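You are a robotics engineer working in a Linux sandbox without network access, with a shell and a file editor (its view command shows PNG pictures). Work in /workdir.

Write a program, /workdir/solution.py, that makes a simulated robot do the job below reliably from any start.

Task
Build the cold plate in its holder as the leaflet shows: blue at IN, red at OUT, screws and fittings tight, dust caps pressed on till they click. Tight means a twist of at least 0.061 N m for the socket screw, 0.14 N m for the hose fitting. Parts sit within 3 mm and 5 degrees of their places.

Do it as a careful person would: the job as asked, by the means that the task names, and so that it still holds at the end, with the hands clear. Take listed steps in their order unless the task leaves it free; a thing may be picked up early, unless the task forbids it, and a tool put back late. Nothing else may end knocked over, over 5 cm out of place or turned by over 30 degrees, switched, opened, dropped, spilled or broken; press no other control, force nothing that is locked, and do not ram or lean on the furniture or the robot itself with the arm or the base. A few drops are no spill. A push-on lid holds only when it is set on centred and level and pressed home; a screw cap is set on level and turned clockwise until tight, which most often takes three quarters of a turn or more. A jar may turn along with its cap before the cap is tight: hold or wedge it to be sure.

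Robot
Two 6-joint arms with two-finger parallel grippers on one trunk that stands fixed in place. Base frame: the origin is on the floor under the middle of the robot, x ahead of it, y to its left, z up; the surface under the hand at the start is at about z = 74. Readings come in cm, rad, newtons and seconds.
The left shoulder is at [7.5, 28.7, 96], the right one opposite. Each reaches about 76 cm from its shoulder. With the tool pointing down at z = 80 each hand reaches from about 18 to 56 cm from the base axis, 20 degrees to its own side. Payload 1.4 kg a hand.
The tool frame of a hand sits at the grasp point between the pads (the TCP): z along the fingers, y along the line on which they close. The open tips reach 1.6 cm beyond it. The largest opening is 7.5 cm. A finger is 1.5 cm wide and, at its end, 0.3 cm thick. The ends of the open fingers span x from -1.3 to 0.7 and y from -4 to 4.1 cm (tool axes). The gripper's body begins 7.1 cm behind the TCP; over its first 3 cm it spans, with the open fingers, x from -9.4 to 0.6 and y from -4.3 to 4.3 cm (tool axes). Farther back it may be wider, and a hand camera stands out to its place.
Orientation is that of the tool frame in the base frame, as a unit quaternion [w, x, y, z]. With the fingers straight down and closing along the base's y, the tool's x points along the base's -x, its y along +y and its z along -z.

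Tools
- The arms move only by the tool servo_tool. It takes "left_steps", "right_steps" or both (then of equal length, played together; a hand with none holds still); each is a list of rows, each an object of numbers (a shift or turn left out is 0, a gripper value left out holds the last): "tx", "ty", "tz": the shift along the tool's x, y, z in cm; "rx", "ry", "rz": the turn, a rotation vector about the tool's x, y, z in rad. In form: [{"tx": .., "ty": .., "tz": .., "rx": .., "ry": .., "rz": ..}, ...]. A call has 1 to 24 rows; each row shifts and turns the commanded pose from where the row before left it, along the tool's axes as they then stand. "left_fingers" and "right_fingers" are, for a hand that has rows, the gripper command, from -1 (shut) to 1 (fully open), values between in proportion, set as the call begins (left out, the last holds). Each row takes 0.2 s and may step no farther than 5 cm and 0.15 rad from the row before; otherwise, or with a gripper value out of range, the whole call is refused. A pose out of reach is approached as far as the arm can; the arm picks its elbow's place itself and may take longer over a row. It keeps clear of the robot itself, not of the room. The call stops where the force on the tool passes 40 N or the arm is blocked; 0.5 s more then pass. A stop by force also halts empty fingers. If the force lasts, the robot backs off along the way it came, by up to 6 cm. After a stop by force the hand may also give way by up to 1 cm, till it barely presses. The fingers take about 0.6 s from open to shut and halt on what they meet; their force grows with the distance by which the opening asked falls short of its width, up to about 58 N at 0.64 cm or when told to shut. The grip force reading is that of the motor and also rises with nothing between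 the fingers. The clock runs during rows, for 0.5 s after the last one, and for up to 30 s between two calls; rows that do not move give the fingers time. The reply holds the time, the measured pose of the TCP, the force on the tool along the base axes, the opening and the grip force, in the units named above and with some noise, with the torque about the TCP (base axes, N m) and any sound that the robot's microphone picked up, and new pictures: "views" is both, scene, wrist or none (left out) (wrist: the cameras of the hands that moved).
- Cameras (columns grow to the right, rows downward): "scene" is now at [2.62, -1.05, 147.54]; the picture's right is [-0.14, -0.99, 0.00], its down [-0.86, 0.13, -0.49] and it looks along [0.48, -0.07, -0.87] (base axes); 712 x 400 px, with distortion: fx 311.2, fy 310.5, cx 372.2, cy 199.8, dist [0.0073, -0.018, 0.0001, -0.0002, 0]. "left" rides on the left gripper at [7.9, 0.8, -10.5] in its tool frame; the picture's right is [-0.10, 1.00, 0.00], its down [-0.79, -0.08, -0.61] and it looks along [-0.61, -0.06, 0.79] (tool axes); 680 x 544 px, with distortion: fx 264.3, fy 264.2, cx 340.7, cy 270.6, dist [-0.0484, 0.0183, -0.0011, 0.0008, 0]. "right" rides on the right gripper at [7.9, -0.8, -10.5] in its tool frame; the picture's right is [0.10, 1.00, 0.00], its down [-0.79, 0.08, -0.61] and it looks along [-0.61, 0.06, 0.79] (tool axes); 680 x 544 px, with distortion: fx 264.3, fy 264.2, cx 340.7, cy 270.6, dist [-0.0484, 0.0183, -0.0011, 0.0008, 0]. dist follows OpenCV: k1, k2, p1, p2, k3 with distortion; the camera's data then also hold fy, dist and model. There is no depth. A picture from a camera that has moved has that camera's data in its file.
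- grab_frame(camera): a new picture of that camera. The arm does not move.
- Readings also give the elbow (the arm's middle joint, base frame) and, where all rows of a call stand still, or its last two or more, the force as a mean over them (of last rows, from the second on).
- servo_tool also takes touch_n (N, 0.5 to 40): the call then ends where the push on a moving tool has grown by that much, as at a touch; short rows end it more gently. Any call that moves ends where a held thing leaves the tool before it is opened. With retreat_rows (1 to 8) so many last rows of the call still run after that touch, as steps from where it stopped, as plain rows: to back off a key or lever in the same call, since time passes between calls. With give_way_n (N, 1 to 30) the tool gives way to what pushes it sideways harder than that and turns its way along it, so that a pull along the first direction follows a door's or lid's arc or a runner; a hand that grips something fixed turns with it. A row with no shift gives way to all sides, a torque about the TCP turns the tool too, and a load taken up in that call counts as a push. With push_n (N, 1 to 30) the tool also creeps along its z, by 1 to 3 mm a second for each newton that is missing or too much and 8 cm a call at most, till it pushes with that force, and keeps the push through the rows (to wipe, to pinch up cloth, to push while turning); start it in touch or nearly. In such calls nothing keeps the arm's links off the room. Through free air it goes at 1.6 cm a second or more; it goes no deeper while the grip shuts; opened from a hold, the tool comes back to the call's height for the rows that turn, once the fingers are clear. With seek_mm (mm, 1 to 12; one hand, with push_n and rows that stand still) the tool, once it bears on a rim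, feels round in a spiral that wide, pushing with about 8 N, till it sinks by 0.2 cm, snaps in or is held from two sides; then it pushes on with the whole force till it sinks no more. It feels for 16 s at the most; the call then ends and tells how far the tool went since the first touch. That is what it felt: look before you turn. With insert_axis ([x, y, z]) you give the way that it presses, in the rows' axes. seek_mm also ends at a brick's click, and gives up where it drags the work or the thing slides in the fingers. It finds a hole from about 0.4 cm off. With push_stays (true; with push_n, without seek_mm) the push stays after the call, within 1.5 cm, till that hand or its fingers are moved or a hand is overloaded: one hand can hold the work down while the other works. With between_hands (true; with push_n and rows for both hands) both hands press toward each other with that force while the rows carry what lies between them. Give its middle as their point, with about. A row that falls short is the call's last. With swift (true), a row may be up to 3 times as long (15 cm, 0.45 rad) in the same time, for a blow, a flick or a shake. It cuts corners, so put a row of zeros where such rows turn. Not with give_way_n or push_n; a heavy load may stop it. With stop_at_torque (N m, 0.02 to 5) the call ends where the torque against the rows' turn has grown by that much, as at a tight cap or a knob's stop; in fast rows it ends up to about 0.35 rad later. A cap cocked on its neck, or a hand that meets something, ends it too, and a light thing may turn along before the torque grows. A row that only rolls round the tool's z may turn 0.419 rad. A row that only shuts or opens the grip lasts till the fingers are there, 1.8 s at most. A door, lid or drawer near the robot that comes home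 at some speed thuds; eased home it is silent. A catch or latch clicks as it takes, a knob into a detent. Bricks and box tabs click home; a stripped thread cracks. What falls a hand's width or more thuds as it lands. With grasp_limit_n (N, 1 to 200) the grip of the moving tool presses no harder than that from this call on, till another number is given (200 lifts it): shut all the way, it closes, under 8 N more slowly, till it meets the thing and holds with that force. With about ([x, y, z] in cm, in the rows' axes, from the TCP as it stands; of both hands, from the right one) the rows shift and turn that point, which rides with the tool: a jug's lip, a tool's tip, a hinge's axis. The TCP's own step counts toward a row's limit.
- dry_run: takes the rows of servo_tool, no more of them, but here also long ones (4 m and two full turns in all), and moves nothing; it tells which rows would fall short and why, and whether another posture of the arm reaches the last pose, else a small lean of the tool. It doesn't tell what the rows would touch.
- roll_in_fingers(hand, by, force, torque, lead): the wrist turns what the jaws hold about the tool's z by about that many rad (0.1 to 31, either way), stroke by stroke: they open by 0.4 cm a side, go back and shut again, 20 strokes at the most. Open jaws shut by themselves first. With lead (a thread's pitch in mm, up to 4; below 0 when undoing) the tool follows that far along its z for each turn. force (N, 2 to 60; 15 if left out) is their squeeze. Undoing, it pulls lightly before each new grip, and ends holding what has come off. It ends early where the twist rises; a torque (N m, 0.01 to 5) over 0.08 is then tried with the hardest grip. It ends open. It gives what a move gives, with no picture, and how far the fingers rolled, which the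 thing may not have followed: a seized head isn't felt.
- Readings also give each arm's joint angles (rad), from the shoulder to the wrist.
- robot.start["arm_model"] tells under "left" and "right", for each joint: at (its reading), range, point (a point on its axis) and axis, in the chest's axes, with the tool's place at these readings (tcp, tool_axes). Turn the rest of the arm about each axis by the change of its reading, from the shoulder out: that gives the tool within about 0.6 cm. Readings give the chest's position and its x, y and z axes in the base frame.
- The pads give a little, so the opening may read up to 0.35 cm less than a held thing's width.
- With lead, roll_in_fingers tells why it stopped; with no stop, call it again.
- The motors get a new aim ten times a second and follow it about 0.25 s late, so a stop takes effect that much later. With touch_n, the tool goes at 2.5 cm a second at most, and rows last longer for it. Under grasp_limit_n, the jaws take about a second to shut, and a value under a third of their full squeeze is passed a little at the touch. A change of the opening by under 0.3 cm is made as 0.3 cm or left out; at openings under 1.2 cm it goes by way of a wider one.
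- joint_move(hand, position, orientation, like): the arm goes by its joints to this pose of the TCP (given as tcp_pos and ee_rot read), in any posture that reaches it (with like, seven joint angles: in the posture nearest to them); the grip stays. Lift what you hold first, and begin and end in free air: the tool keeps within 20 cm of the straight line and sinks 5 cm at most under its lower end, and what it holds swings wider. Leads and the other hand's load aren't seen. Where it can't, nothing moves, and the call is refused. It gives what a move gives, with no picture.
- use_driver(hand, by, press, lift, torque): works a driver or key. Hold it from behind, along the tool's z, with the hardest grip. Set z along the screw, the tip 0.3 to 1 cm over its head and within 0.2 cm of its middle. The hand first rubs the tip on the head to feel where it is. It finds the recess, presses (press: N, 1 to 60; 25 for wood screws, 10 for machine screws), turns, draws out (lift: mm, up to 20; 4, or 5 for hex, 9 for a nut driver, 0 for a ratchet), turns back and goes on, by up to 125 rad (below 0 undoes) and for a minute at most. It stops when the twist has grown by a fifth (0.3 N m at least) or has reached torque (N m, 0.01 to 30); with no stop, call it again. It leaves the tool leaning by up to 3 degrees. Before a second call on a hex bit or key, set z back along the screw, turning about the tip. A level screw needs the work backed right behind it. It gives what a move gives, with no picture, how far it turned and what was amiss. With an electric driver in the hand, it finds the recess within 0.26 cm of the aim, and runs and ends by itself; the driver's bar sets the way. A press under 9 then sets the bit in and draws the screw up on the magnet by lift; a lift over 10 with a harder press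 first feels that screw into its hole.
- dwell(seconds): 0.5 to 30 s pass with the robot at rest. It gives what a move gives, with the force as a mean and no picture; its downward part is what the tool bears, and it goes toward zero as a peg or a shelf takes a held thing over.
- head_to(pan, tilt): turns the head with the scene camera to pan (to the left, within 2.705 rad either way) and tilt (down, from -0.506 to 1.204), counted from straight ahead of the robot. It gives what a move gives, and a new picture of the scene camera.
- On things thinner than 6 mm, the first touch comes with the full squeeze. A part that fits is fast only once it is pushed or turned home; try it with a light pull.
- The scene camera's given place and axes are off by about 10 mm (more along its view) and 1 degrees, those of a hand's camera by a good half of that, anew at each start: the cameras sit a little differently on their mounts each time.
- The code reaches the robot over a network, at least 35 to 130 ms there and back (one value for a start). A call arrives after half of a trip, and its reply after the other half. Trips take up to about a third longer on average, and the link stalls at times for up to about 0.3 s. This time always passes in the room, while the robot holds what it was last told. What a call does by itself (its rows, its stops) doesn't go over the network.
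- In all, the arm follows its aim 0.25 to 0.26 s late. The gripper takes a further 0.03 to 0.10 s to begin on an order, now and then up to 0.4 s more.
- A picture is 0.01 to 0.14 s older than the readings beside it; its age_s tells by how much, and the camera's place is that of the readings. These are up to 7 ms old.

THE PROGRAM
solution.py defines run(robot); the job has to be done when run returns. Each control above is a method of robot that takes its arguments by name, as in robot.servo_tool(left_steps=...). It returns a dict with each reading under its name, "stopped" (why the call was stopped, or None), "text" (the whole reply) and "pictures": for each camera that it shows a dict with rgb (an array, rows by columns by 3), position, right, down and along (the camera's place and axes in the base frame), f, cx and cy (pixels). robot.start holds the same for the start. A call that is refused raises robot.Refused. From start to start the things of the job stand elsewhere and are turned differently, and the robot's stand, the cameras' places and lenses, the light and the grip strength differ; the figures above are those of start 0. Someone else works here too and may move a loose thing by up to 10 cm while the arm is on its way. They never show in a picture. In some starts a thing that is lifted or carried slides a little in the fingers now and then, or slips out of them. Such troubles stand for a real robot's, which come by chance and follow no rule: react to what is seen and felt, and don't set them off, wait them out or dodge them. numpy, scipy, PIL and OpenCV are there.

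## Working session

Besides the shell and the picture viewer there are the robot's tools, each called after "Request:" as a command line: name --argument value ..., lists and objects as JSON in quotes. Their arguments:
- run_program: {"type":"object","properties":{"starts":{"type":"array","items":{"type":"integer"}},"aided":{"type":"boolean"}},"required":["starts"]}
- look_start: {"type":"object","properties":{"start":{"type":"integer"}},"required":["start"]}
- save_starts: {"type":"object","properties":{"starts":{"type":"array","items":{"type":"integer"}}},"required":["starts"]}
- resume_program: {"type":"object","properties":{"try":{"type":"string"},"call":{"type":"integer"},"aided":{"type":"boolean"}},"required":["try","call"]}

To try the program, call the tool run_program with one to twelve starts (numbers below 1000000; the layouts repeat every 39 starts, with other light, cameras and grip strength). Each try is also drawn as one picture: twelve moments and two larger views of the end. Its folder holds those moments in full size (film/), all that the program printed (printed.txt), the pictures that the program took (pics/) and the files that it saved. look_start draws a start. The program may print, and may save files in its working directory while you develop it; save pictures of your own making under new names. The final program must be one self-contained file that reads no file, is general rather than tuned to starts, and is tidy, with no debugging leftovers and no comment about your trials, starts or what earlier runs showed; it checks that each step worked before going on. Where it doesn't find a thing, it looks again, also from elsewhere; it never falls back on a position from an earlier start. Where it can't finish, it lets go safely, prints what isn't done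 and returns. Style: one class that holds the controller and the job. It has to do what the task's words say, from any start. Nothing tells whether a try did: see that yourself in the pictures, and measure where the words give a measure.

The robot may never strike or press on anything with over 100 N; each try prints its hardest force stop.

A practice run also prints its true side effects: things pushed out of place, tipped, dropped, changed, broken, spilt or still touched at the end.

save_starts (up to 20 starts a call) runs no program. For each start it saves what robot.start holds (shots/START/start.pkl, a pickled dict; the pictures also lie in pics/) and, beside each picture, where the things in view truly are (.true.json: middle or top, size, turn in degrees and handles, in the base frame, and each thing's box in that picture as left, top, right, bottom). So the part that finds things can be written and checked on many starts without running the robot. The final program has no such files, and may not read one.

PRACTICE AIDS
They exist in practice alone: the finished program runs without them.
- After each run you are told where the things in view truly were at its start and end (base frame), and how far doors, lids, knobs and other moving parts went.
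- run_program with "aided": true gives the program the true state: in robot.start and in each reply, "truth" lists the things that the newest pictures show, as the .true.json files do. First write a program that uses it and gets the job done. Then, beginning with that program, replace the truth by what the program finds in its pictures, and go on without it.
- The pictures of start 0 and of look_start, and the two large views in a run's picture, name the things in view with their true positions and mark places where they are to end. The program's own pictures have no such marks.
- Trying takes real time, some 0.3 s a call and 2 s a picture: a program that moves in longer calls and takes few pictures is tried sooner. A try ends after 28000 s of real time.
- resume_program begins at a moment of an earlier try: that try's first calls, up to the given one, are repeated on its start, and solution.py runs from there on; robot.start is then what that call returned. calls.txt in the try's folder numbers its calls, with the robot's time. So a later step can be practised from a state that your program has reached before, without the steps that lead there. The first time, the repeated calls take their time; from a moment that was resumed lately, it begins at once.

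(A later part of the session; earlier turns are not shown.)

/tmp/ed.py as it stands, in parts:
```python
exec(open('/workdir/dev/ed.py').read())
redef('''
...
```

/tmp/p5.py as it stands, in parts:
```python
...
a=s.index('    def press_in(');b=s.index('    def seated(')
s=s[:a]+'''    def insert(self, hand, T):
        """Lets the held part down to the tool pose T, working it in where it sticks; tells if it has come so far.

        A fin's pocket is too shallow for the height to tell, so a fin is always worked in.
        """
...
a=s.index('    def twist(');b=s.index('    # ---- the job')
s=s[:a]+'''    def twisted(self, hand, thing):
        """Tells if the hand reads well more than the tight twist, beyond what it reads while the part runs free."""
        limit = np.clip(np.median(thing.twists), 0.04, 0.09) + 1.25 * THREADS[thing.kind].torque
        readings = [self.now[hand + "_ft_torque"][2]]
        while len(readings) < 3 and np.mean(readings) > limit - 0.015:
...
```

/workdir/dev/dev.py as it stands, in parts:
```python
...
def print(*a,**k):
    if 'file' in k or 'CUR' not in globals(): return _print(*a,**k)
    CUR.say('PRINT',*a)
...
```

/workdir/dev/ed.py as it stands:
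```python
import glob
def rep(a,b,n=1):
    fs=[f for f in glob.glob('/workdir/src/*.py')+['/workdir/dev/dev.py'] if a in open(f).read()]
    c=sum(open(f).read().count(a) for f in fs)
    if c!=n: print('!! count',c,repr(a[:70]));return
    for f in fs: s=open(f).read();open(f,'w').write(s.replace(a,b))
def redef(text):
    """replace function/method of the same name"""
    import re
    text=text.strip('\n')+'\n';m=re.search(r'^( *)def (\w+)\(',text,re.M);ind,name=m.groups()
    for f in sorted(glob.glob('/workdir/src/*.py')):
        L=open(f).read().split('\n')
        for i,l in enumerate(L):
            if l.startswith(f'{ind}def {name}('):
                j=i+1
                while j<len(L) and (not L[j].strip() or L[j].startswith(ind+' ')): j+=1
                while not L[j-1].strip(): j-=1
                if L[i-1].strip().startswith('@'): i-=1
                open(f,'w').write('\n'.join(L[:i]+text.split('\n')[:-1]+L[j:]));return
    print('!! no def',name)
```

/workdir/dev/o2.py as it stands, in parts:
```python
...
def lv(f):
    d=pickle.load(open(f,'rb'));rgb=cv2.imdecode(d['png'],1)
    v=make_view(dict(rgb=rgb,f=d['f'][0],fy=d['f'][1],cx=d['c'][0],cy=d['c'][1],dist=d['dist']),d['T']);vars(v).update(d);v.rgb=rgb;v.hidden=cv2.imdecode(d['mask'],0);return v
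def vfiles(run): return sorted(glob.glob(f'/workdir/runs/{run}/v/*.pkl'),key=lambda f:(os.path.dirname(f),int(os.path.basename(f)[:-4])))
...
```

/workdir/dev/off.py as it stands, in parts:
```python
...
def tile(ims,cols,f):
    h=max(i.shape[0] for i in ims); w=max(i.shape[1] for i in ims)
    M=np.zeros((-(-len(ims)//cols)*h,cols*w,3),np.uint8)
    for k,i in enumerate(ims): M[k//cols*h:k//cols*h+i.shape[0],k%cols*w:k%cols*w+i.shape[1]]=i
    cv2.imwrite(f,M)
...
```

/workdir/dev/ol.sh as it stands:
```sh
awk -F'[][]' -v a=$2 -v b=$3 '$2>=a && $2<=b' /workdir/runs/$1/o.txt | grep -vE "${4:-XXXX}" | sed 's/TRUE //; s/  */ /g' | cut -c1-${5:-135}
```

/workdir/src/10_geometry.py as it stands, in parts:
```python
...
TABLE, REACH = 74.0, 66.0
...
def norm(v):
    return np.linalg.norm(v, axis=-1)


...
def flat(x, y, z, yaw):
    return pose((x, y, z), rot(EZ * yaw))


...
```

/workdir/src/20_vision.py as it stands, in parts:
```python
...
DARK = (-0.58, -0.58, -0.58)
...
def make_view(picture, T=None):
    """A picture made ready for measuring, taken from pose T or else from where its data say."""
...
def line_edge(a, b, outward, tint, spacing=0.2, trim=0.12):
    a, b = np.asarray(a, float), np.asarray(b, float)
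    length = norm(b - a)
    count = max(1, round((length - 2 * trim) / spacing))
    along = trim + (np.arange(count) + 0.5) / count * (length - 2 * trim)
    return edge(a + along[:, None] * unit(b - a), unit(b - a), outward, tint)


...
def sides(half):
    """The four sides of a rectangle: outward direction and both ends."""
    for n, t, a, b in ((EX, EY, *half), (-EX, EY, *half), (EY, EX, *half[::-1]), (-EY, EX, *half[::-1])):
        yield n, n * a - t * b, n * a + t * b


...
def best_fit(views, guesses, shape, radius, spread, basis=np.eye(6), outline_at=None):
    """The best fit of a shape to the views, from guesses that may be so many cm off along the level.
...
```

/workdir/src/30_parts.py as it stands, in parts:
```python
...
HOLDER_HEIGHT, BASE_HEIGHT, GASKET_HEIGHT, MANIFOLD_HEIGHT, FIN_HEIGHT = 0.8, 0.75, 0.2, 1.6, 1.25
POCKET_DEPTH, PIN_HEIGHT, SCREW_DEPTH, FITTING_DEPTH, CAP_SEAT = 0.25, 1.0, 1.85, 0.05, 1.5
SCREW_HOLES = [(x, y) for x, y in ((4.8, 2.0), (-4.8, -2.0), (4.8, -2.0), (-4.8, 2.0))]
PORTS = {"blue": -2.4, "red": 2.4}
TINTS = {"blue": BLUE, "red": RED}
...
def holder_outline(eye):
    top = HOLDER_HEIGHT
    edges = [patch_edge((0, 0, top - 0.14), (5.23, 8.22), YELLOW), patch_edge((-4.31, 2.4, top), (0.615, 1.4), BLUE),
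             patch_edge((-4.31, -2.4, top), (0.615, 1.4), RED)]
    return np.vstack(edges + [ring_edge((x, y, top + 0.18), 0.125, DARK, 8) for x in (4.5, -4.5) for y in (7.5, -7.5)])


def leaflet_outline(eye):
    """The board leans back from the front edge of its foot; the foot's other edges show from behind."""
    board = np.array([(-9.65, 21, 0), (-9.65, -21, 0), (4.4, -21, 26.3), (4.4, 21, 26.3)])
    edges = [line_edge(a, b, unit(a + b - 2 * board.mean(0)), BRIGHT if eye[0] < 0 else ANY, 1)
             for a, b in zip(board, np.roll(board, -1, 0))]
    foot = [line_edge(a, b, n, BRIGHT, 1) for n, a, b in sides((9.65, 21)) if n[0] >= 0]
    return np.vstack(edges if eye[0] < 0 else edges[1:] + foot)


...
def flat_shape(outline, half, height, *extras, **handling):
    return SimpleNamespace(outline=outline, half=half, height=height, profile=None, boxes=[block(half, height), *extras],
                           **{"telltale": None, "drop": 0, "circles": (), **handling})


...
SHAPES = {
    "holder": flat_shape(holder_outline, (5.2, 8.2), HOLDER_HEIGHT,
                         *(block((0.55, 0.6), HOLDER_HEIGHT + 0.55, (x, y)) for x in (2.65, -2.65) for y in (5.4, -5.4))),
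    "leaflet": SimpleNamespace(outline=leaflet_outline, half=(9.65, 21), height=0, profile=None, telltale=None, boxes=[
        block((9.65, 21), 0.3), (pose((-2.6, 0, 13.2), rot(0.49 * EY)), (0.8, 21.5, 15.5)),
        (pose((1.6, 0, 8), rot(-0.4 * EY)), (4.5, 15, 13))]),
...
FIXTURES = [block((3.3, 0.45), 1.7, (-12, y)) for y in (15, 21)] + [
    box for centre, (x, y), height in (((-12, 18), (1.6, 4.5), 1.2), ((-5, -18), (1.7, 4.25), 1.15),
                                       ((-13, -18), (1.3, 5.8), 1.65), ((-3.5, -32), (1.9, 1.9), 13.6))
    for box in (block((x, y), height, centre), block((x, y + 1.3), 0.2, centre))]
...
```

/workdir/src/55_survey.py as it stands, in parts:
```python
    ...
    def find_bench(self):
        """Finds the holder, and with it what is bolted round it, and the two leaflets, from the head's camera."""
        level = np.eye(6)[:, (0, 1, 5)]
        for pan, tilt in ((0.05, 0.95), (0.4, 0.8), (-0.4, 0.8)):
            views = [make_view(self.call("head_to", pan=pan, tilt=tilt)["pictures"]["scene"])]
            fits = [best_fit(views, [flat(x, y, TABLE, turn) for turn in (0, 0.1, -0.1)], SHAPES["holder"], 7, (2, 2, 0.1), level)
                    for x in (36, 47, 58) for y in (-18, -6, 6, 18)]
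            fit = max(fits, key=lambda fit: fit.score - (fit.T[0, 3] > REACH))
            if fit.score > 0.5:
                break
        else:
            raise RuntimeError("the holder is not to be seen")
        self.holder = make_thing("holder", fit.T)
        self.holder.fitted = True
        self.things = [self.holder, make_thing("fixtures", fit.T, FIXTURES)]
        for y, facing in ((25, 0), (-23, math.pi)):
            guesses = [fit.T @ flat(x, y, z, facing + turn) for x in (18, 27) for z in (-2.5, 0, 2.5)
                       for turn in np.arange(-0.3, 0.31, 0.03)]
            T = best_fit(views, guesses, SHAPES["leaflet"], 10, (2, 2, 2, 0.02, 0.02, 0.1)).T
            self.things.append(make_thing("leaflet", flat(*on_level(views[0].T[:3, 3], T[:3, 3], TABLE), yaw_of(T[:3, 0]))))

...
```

View /tmp/a.png

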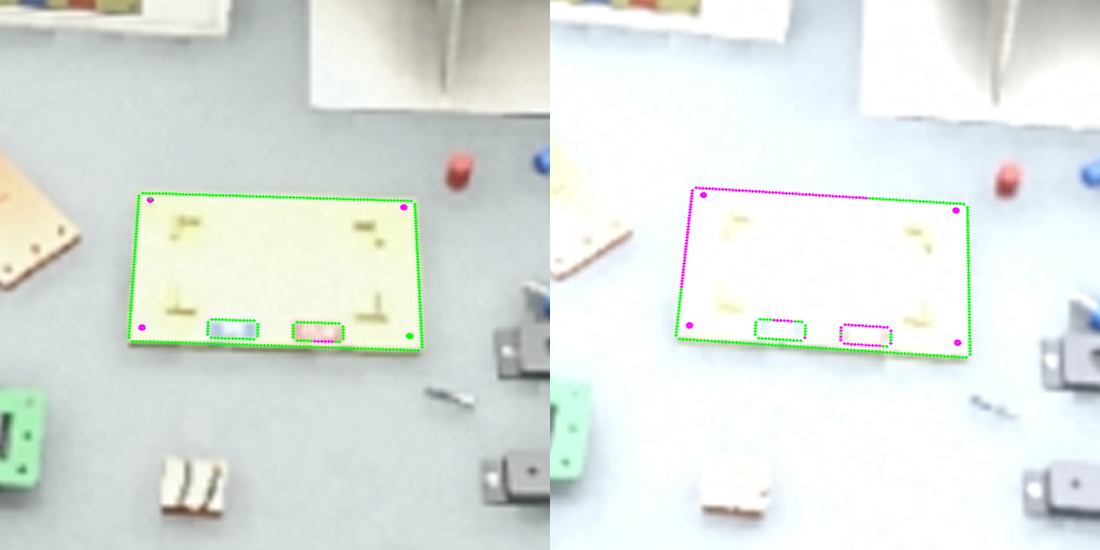

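```bash
cd /workdir && cat > /tmp/q.py <<'E'
exec(open('/workdir/dev/ins.py').read())
R=[]
for k in range(40):
    st=pickle.load(open(f'shots/{k}/start.pkl','rb'))
    R.append((k,*[round(float((st['pictures'][c]['rgb'].min(2)>248).mean()*100)) for c in ('scene','left','right')],*[int(np.median(st['pictures'][c]['rgb'])) for c in ('scene','left','right')]))
print(*sorted(R,key=lambda r:-sum(r[1:4]))[:8]);print(*sorted(R,key=lambda r:min(r[5:]))[:4])
fs=vfiles('040_start103');tile([cv2.resize(lv(f).rgb[...,::-1],None,fx=.6,fy=.6) for f in fs[:3]],3,'/tmp/a.png')
E
python /tmp/q.py
```

```text
(11, 7, 13, 1, 120, 156, 129) (12, 0, 9, 8, 97, 190, 147) (28, 3, 5, 8, 109, 161, 142) (38, 4, 4, 4, 123, 146, 131) (19, 5, 2, 4, 109, 158, 172) (0, 7, 0, 3, 109, 110, 145) (6, 8, 2, 0, 123, 166, 160) (25, 4, 1, 4, 107, 114, 123)
(27, 2, 1, 0, 114, 130, 77) (37, 4, 0, 0, 109, 115, 96) (22, 0, 0, 0, 99, 116, 97) (24, 0, 7, 0, 100, 153, 98)
```

View /tmp/a.png

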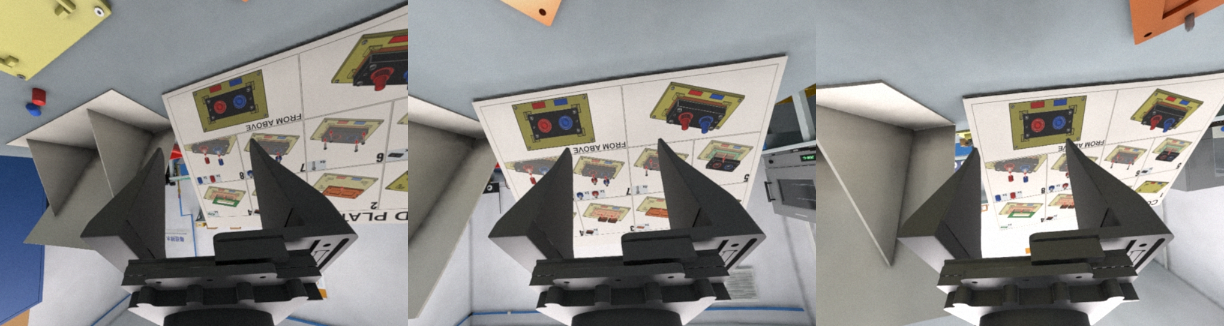

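```bash
cd /workdir && cat > /tmp/e.py <<'E'
exec(open('/workdir/dev/ed.py').read())
rep('''def leaflet_outline(eye):''','''def bench_outline(eye):
    """The holder together with the dark racks beside it, which still show where glare washes the holder out."""
    edges = [holder_outline(eye)]
    for centre, (x, y), height in RACKS:
        for n, a, b in list(sides((x, y)))[:2]:
            lift = np.r_[centre, height * ((eye[:2] - centre) @ n[:2] < x)]
            edges.append(line_edge(a + lift, b + lift, n, DARK, 0.15))
    return np.vstack(edges)


def leaflet_outline(eye):''')
rep('''PORTS = {''','''RACKS = (((-5, -18), (1.7, 4.25), 1.15), ((-13, -18), (1.3, 5.8), 1.65))
PORTS = {''')
rep('''    box for centre, (x, y), height in (((-12, 18), (1.6, 4.5), 1.2), ((-5, -18), (1.7, 4.25), 1.15),
                                       ((-13, -18), (1.3, 5.8), 1.65), ((-3.5, -32), (1.9, 1.9), 13.6))''','''    box for centre, (x, y), height in (((-12, 18), (1.6, 4.5), 1.2), *RACKS, ((-3.5, -32), (1.9, 1.9), 13.6))''')
rep('''    "leaflet": SimpleNamespace(''','''    "bench": flat_shape(bench_outline, (5.2, 8.2), HOLDER_HEIGHT),
    "leaflet": SimpleNamespace(''')
rep('''for turn in (0, 0.1, -0.1)], SHAPES["holder"], 7,''','''for turn in (0, 0.05, -0.05)], SHAPES["bench"], 7,''')
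rep("""            if fit.score > 0.5:
                break
        else:""","""            if fit.score > 0.42:
                break
        else:""")
rep("SCREW_HOLES = [(x, y) for x, y in ((4.8, 2.0), (-4.8, -2.0), (4.8, -2.0), (-4.8, 2.0))]","SCREW_HOLES = ((4.8, 2.0), (-4.8, -2.0), (4.8, -2.0), (-4.8, 2.0))")
E
python /tmp/e.py; cat > /tmp/q.py <<'E'
exec(open('/workdir/dev/ins.py').read())
import json
from PIL import Image
ims=[]
for d in sorted(glob.glob('runs/040*')+glob.glob('runs/038*')):
    f=sorted(glob.glob(d+'/pics/*scene.png'));f=f[1] if len(f)>1 else f[0];p=json.load(open(f[:-3]+'json'));p['rgb']=np.array(Image.open(f).convert('RGB'))
    v=make_view(p);v.rgb=p['rgb'];level=np.eye(6)[:,(0,1,5)]
    fits=sorted([best_fit([v],[flat(x,y,TABLE,t) for t in (0,.05,-.05)],SHAPES['bench'],7,(2,2,.1),level) for x in (36,47,58) for y in (-18,-6,6,18)],key=lambda f:-f.score)
    o=[f for f in fits if norm(f.T[:2,3]-fits[0].T[:2,3])>2]
    print(d[-3:],round(fits[0].score,2),round(o[0].score,2),fits[0].T[:2,3].round(1),end='; ')
E
python /tmp/q.py; bash dev/ol.sh 040_start88 925 1052 'circle|lower|settle|find' 150 | head -40
```

```text
t41 0.71 0.4 [42.6  7.7]; t42 0.8 0.33 [38.1 -3.6]; t45 0.83 0.55 [39.2 -4.3]; t49 0.78 0.3 [53.   3.6]; t54 0.63 0.29 [49.  -3.6]; t55 0.79 0.35 [54.5  8.8]; t59 0.79 0.33 [42.5 14.8]; t62 0.86 0.5 [48.4  6.7]; t64 0.86 0.36 [53.9 -1.8]; t68 0.89 0.33 [44.3 -1.6]; t72 0.89 0.44 [51.5 -6.8]; t75 0.87 0.27 [60.  12.3]; 103 0.6 0.49 [50.6 -2.3]; 106 0.79 0.49 [52.7  4.6]; 107 0.87 0.32 [44.7 -2. ]; 115 0.84 0.46 [52.5  3.8]; t78 0.88 0.34 [49.9 -3. ]; t80 0.59 0.28 [40.7  9.1]; t81 0.82 0.24 [38.2 -1.9]; t86 0.78 0.49 [56.1  6.8]; t88 0.83 0.27 [54.2  2.2]; t89 0.72 0.31 [54.2  2.7]; [926] grasp 0.71 2 0.1 0.0 0.6 -0.0 -0.3 0.0 (54.16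,-0.22,77.34|y-89.6 t0.4@113) d[ 0.51 -0.04 -0.43] y134.0 t0 z[77.3, 80.5]
[932] grasp 0.69 2 0.3 0.0 -0.1 -0.1 0.3 0.1 (54.17,-0.23,77.32|y-89.6 t0.3@122) d[ 0.43 0.09 -0.25] y134.0 t0 z[77.3, 80.5]
[932] misfit 0.01 0.02 0.0 -0.1 0.2 -0.2 -0.1 0.1 d[ 0.43 0.09 -0.25] y134.0 t0 z[77.3, 80.5]
[940] misfit 0.03 0.01 0.2 0.2 0.1 1.0 -0.3 -0.0 d[-0.69 0.07 -0.12] y134.0 t0 z[77.3, 80.5]
[940] SEATED red fitting True [0.67, 0.65, 0.4] d[-0.59 0.02 0. ] y134.0 t0 z[77.3, 80.5]
[940] CHECKPOINT red fitting
[940] plan blue cap (61.65,-15.16,74.76|y-7.3 t90.4@171) right way5 lean25 m6.75 f0.0 
[953] take True w1.36
[956] witness False (22.26,45.00,102.10|y-139.4 t158.5@38)
[957] grasp 0.8 1 6.1 0.0 8.4 0.1 28.5 0.0 (55.29,3.99,82.05|y-29.2 t28.4@150) d[-5.05 2.55 -0.33] y136.0 t1 z[81.9, 83.9]
[957] PRINT Mishap: the blue cap does not line up with its seat
[968] inspect blue cap True 0.98 s0.5 (42.10,-0.49,74.77|y-87.4 t89.6@-90) d[ 1.08 -0.05 -0.82] y0.0 t90 z[73.8, 75.6]
[968] plan blue cap (42.10,-0.49,74.77|y-87.4 t89.6@-90) right way5 lean25 m7.11 f0.0 
[978] take True w1.36
[982] witness True (54.42,-3.68,88.15|y-173.0 t130.8@6)
[984] grasp 0.77 2 -2.1 0.0 2.8 -0.0 -3.2 -0.0 (54.66,4.61,81.91|y-29.4 t3.4@-30) d[-0.35 0.04 -0.13] y137.0 t1 z[81.9, 84.0]
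[993] grasp 0.72 2 -0.2 -0.0 -0.0 0.0 0.6 0.0 (54.12,4.59,80.79|y-29.7 t1.0@143) d[-0.31 -0.2 0.12] y136.0 t4 z[80.8, 82.9]
[999] grasp 0.6 2 0.4 0.0 0.1 -0.0 0.6 -0.0 (54.16,4.59,79.34|y-29.7 t1.6@156) d[-0.59 -0.19 -0.4 ] y136.0 t4 z[79.2, 81.4]
[999] misfit 0.02 0.54 0.2 0.1 5.4 -0.7 -1.5 -0.0 d[-0.59 -0.19 -0.4 ] y136.0 t4 z[79.2, 81.4]
[1006] TEXT ['heard: snap'] ['heard']
[1007] press 6 True
[1010] CHECKPOINT blue cap
[1010] plan red cap (53.97,-15.45,74.88|y113.3 t89.5@112) right way5 lean28 m5.50 f0.0 
[1024] take True w1.4
[1027] PRINT Mishap: the left arm has no free way to [ 47.2 -12.4 90.9]
[1037] inspect red cap True 0.81 s0.6 (42.05,-0.04,74.79|y88.8 t90.0@-89) d[ 1.44 -0.58 -0.94] y-180.0 t90 z[73.8, 75.6]
[1037] plan red cap (42.05,-0.04,74.79|y88.8 t90.0@-89) right way5 lean33 m7.00 f0.0 
[1049] take True w1.36
[1051] witness False (21.82,44.63,101.88|y-139.7 t160.1@40)
[1052] CRASH ^^^^^^^^^^^^^^^^^^^^^
```

```bash
cd /workdir && wc src/*.py && ls
```

```text
   11    35   244 src/00_head.py
  213  1332  8556 src/10_geometry.py
  246  1837 12878 src/20_vision.py
  276  2153 15916 src/30_parts.py
  227  1561 12728 src/40_motion.py
  196  1428 12136 src/50_sight.py
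  147  1060  8881 src/55_survey.py
  188  1283 10933 src/60_handling.py
  254  1539 13875 src/70_job.py
 1758 12228 96147 total
dev
pics
runs
shots
solution.py
src
start0
```

```bash
cd /workdir && cat src/70_job.py
```

```text
    # ---- mounting ----------------------------------------------------------------------------

    def mount(self, hand, seats):
        """Sets the held part into the handiest of the seats and lets go."""
        arm, shape, eyes = self.arms[hand], self.arms[hand].held.shape, [hand]
        around = self.surroundings(hand, self.assembly(), alone=True)
        seat = max(seats, key=lambda T: self.ease(hand, shifted(T, shape.drop * EZ) @ arm.grip.hold, arm.grip.width + 0.6, around))
        hover = shifted(seat, shape.gate * EZ)
        self.travel(hand, shifted(hover, 2.8 * EZ) @ inverse(arm.grasp))
        self.slide(hand, shifted(hover, 1.2 * EZ) @ inverse(arm.grasp), 0.7)
        if self.witness(OTHER[hand], apply(hover, 0.6 * shape.height * EZ)):
            eyes.insert(0, OTHER[hand])
        for _ in range(4):
            self.line_up(hand, hover, eyes, 0.06)
            self.clicked = False
            if self.insert(hand, shifted(seat, shape.drop * EZ) @ inverse(arm.grasp)):
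                self.check_grasp(hand, *(self.anchor(eye, self.look(eye)) for eye in eyes))
                aside, above = misfit(arm.held, seat)
                if self.clicked or max(aside, above - max(shape.drop, 0) - 0.08) < shape.slack:
                    return self.finish(hand, seat)
            self.slide(hand, shifted(hover, 0.5 * EZ) @ inverse(arm.grasp), 0.5, push=0)
        raise RuntimeError(f"the {arm.held.kind} does not go into its seat")

    def insert(self, hand, T):
        """Lets the held part down to the tool pose T, working it in where it sticks; tells if it has come so far.

        A fin's pocket is too shallow for the height to tell, so a fin is always worked in.
        """
        thing = self.arms[hand].held
        self.lower(hand, T[2, 3])
        for radius, push in thing.shape.circles:
            if thing.kind == "fin" or self.tool(hand)[2, 3] > T[2, 3] + 0.2:
                self.circle(hand, T, radius, push)
        return self.clicked or self.tool(hand)[2, 3] < T[2, 3] + 0.28

    def finish(self, hand, seat):
        """Lets go of a part in its seat. A cap is first pressed on till it clicks, a fin is pressed home afterwards."""
        thing = self.arms[hand].held
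        if "cap" in thing.kind:
            self.let_go(hand)
            self.set_fingers(hand, 0, 40)
            self.press(hand, 30)
            thing.T, thing.fitted = seat, self.clicked
        self.release(hand)
        if thing.kind == "fin":
            self.press_home(hand, apply(seat, FIN_HEIGHT * EZ))

    def press_home(self, hand, point):
        """Presses on a point with the fingertips, the hand in line with the arm and as upright as it can be."""
        poses = [grip_pose(point, point[2], self.bearing(hand, point), lean) for lean in np.arange(0, 0.9, 0.05)]
        T = max(poses, key=lambda T: self.comfort(hand, T) - 10 * T[2, 2])
        self.park(OTHER[hand])
        self.travel(hand, shifted(T, 2 * EZ), 0.6)
        self.settle(hand, shifted(T, 0.5 * EZ), 0.25, PINCH, 0)
        self.lower(hand, T[2, 3] - 0.2, 0.4)
        self.press(hand, 22)
        self.slide(hand, shifted(T, 3.5 * EZ), 1.0)

    def check_seat(self, thing, seats):
        """Looks from near whether the part sits in one of the seats, and if so counts it in."""
        seat = min(seats, key=lambda T: norm(offset(thing.T, T)))
        if thing.fitted or norm(seat[:3, 3] - thing.T[:3, 3]) > 2.5:
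            return
        thing.T = seat
        views = self.close_views(thing)
        fits = [fit_pose(views, shifted(seat, rise * EZ), self.outline(thing), (0.15, 0.15, 0.2, 0.04, 0.04, 0.04), (5, 3, 2, 2))
                for rise in (0, 0.3, 0.6) if views]
        fit = max(fits, key=lambda fit: fit.score, default=None)
        if fit and fit.score > 0.35:
            thing.T = fit.T
            aside, above = misfit(thing, seat)
            thing.fitted = aside < 0.3 and above < thing.shape.slack
        if thing.fitted:
            thing.T = seat if thing.shape.profile else flat(*fit.T[:2, 3], seat[2, 3], yaw_of(fit.T[:3, 0]))

    # ---- tightening --------------------------------------------------------------------------

    def strokes(self, thing):
        """The hand and the tool poses of the handiest clockwise stroke round a screw or a fitting."""
        thread, point, options = THREADS[thing.kind], thing.T[:3, 3], []
        plates = [t for t in self.assembly() if t.shape.half == PLATE]
        tips = max(t.T[2, 3] + t.shape.height for t in plates) + thread.tips
        for hand, lean in itertools.product(HANDS, np.arange(-0.1, 1, 0.15)):
            around = self.surroundings(hand, plates, thing, alone=True)
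            poses = [grip_pose(point, tips, self.bearing(hand, point) + turn, lean) for turn in STROKE_STEP * np.arange(11, -12, -1)]
            for free, run in itertools.groupby(poses, lambda T: self.ease(hand, T, thread.width + 1.3, around) > 2.4):
                run = list(run)
                if free and len(run) > 4:
                    options.append((len(run) - 12 * abs(lean - 0.2) + 3 * self.comfort(hand, np.array(run)).mean(), hand, run))
        if not options:
            raise RuntimeError(f"no hand has room to turn the {thing.kind}")
        return max(options, key=lambda option: option[0])[1:]

    def twisted(self, hand, thing):
        """Tells if the hand reads well more than the tight twist, beyond what it reads while the part runs free."""
        limit = np.clip(np.median(thing.twists), 0.04, 0.09) + 1.25 * THREADS[thing.kind].torque
        readings = [self.now[hand + "_ft_torque"][2]]
        while len(readings) < 3 and np.mean(readings) > limit - 0.015:
            readings.append(self.call("dwell", seconds=0.5)[hand + "_ft_torque"][2])
        return np.mean(readings) > limit

    def tighten(self, thing):
        """Turns a screw or a fitting down with the fingertips, the last of the way in short steps, until it twice feels tight."""
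        thread, (hand, arc) = THREADS[thing.kind], self.strokes(thing)
        opening, run_in, signs = thread.width + 1.1, 2 * math.pi * thread.turns - 0.5, 0
        self.park(OTHER[hand])
        self.travel(hand, shifted(arc[0], 3.5 * EZ), opening)
        self.anchor(hand, self.look(hand))
        for _ in range(int((max(run_in - thing.turned, 0) + 12) / STROKE_STEP / len(arc))):
            if norm(offset(self.tool(hand) @ pose(PINCH), arc[0] @ pose(PINCH))[:3] * (1, 1, 0.3)) > 0.17:
                self.settle(hand, shifted(arc[0], 0.1 * EZ), 0.1, PINCH, 0)
            self.lower(hand, arc[0][2, 3] + 0.07, 0.4)
            firm = thing.turned + STROKE_STEP * len(arc) > run_in
            if not -0.45 < self.set_fingers(hand, 0, 200 if firm else 30, thread.width - 0.1) - thread.width < 0.2:
                raise RuntimeError(f"the fingers have missed the {thing.kind}")
            done = 0
            while done < len(arc) - 1 and signs < 2:
                stop = min(done + max(2, int((run_in - thing.turned) / STROKE_STEP)), len(arc) - 1)
                stopped = self.move(hand, [self.solve(hand, T) for T in arc[done + 1:stop + 1]], push=0)["stopped"]
                stop = int(np.argmin([norm(offset(self.tool(hand), T)[3:]) for T in arc])) if stopped else stop
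                thing.turned, done = thing.turned + (stop - done) * STROKE_STEP, stop
                if stopped:
                    break
                if thing.turned < run_in:
                    thing.twists.append(self.now[hand + "_ft_torque"][2])
                else:
                    signs += self.twisted(hand, thing)
            if signs == 2:
                thing.T = shifted(thing.T, -thread.way * EZ)
                return self.release(hand, 1.1)
            self.set_fingers(hand, opening)
            self.move(hand, [self.solve(hand, T) for T in arc[done::-1]])
        raise RuntimeError(f"the {thing.kind} does not come tight")

    # ---- the job -----------------------------------------------------------------------------

    def recover(self):
        """After a mishap: lifts the hands off the work, and lays what one still holds on the table."""
        for hand, arm in self.arms.items():
            if self.tool(hand)[2, 3] < TABLE + 9:
                if not arm.held:
                    self.set_fingers(hand, self.opening(hand) + 0.6)
                self.move(hand, [self.raised(hand, self.tool(hand), self.tool(hand)[2, 3] + rise) for rise in (1, 2, 3)], push=0)
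        for hand, arm in self.arms.items():
            if arm.held:
                self.park(OTHER[hand])
                around = {hand: self.surroundings(hand)}
                place = self.detour(arm.held, [arm.grip], [], around, around)[1] if arm.held.shape.profile else None
                self.set_down(hand, arm.grip.origin if place is None else place)

    def put_aside(self, thing):
        """Moves a loose thing to a free part of the table; tells if there was a way to try."""
        grip, place = self.plan(thing, [])
        if grip and self.take(thing, grip):
            self.set_down(grip.hand, place)
        return grip is not None

    def loose(self):
        """All the parts that are still to be mounted, each measured where it lies now."""
        return [thing for kind in PARTS if not all(t.fitted for t in self.known(kind)) for thing in self.locate(kind)]

    def advance(self, kind, seats):
        """Does the next thing toward having such a part in a seat: clears the holder, makes room, regrips or mounts."""
        parts, loose = self.locate(kind), self.loose()
        for thing in loose:
            if thing not in parts and np.all(np.abs(apply(inverse(self.holder.T), middle(thing))[:2]) < (6, 9)):
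                if self.put_aside(thing):
                    return
        for thing in sorted(parts, key=lambda thing: thing is not self.workpiece):
            grip, place = self.plan(thing, [shifted(seat, thing.shape.drop * EZ) for seat in seats])
            if grip:
                self.workpiece = thing
                if self.take(thing, grip):
                    self.mount(grip.hand, seats) if place is None else self.set_down(grip.hand, place)
                return
            thing.sure = False
        neighbours = [(norm(middle(thing) - middle(part)), thing) for thing in loose for part in parts if thing not in parts]
        if not any(self.put_aside(thing) for _, thing in sorted(neighbours, key=lambda pair: pair[0])[:3]):
            raise RuntimeError(f"the {kind} is not to be " + ("reached" if parts else "found"))

    def install(self, kind, seat, ways=1):
        """Mounts a part of that kind in the seat, which takes it so many ways round, and gives the part."""
        seats, self.workpiece = [seat @ flat(0, 0, 0, 2 * math.pi * k / ways) for k in range(ways)], None
        for _ in range(12):
            self.attempt(self.advance, kind, seats)
            if self.workpiece in self.things:
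                self.attempt(self.check_seat, self.workpiece, seats)
                if self.workpiece.fitted:
                    return self.workpiece
        raise RuntimeError(f"the {kind} could not be mounted")

    def attempt(self, step, *arguments):
        """Tells if the step went through; after a mishap it leaves the hands empty and clear."""
        for action in [lambda: step(*arguments)] + [self.recover] * 3:
            try:
                action()
                return action != self.recover
            except (RuntimeError, self.robot.Refused) as mishap:
                print("Mishap:", mishap)
        raise RuntimeError("the hands cannot be freed")

    def prepare(self):
        """Learns the bench, the arms' errors and where the parts lie."""
        for hand in HANDS:
            self.park(hand)
        self.find_bench()
        views = []
        for hand in HANDS:
            self.park(OTHER[hand])
            self.calibrate(hand)
            views += self.overview(hand, self.beat(hand))
        self.survey(views)

    def fasten(self, thing):
        if not any(self.attempt(self.tighten, thing) for _ in range(4)):
            raise RuntimeError(f"the {thing.kind} could not be tightened")

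    def build(self):
        """Goes through the leaflet's steps, and names each before it is begun."""
        self.prepare()
        base = self.install("base", self.holder.T @ flat(0, 0, HOLDER_HEIGHT, -math.pi / 2), 2)
        stack = base.T @ flat(0, 0, BASE_HEIGHT, math.pi * (base.T[:3, 0] @ self.holder.T[:3, 1] > 0))
        self.to_do.remove("base")
        for x in (2.1, -2.1):
            self.install("fin", stack @ pose((x, 0, -POCKET_DEPTH)), 2)
        self.to_do.remove("fins")
        self.install("gasket", stack, 2)
        self.to_do.remove("gasket")
        top = self.install("manifold", stack @ pose(GASKET_HEIGHT * EZ)).T @ pose(MANIFOLD_HEIGHT * EZ)
        self.to_do.remove("manifold")
        for screw in [self.install("screw", top @ pose((x, y, -SCREW_DEPTH)), ANY_WAY) for x, y in SCREW_HOLES]:
            self.fasten(screw)
        self.to_do.remove("screws")
        for colour, x in PORTS.items():
            self.fasten(self.install(f"{colour} fitting", top @ pose((x, 0, -FITTING_DEPTH)), ANY_WAY))
        self.to_do.remove("fittings")
        for colour in PORTS:
            self.install(f"{colour} cap", self.known(f"{colour} fitting")[0].T @ pose(CAP_SEAT * EZ), ANY_WAY)
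        self.to_do.remove("dust caps")

    def work(self):
        """Builds the cold plate as far as it can be built, and takes the hands away."""
        try:
            self.build()
        except (RuntimeError, self.robot.Refused) as trouble:
            print(f"Stopped because {trouble}. Not done: {', '.join(self.to_do)}.")
        with contextlib.suppress(RuntimeError):
            for hand in HANDS:
                self.attempt(self.park, hand)


def run(robot):
    Assembler(robot).work()
```

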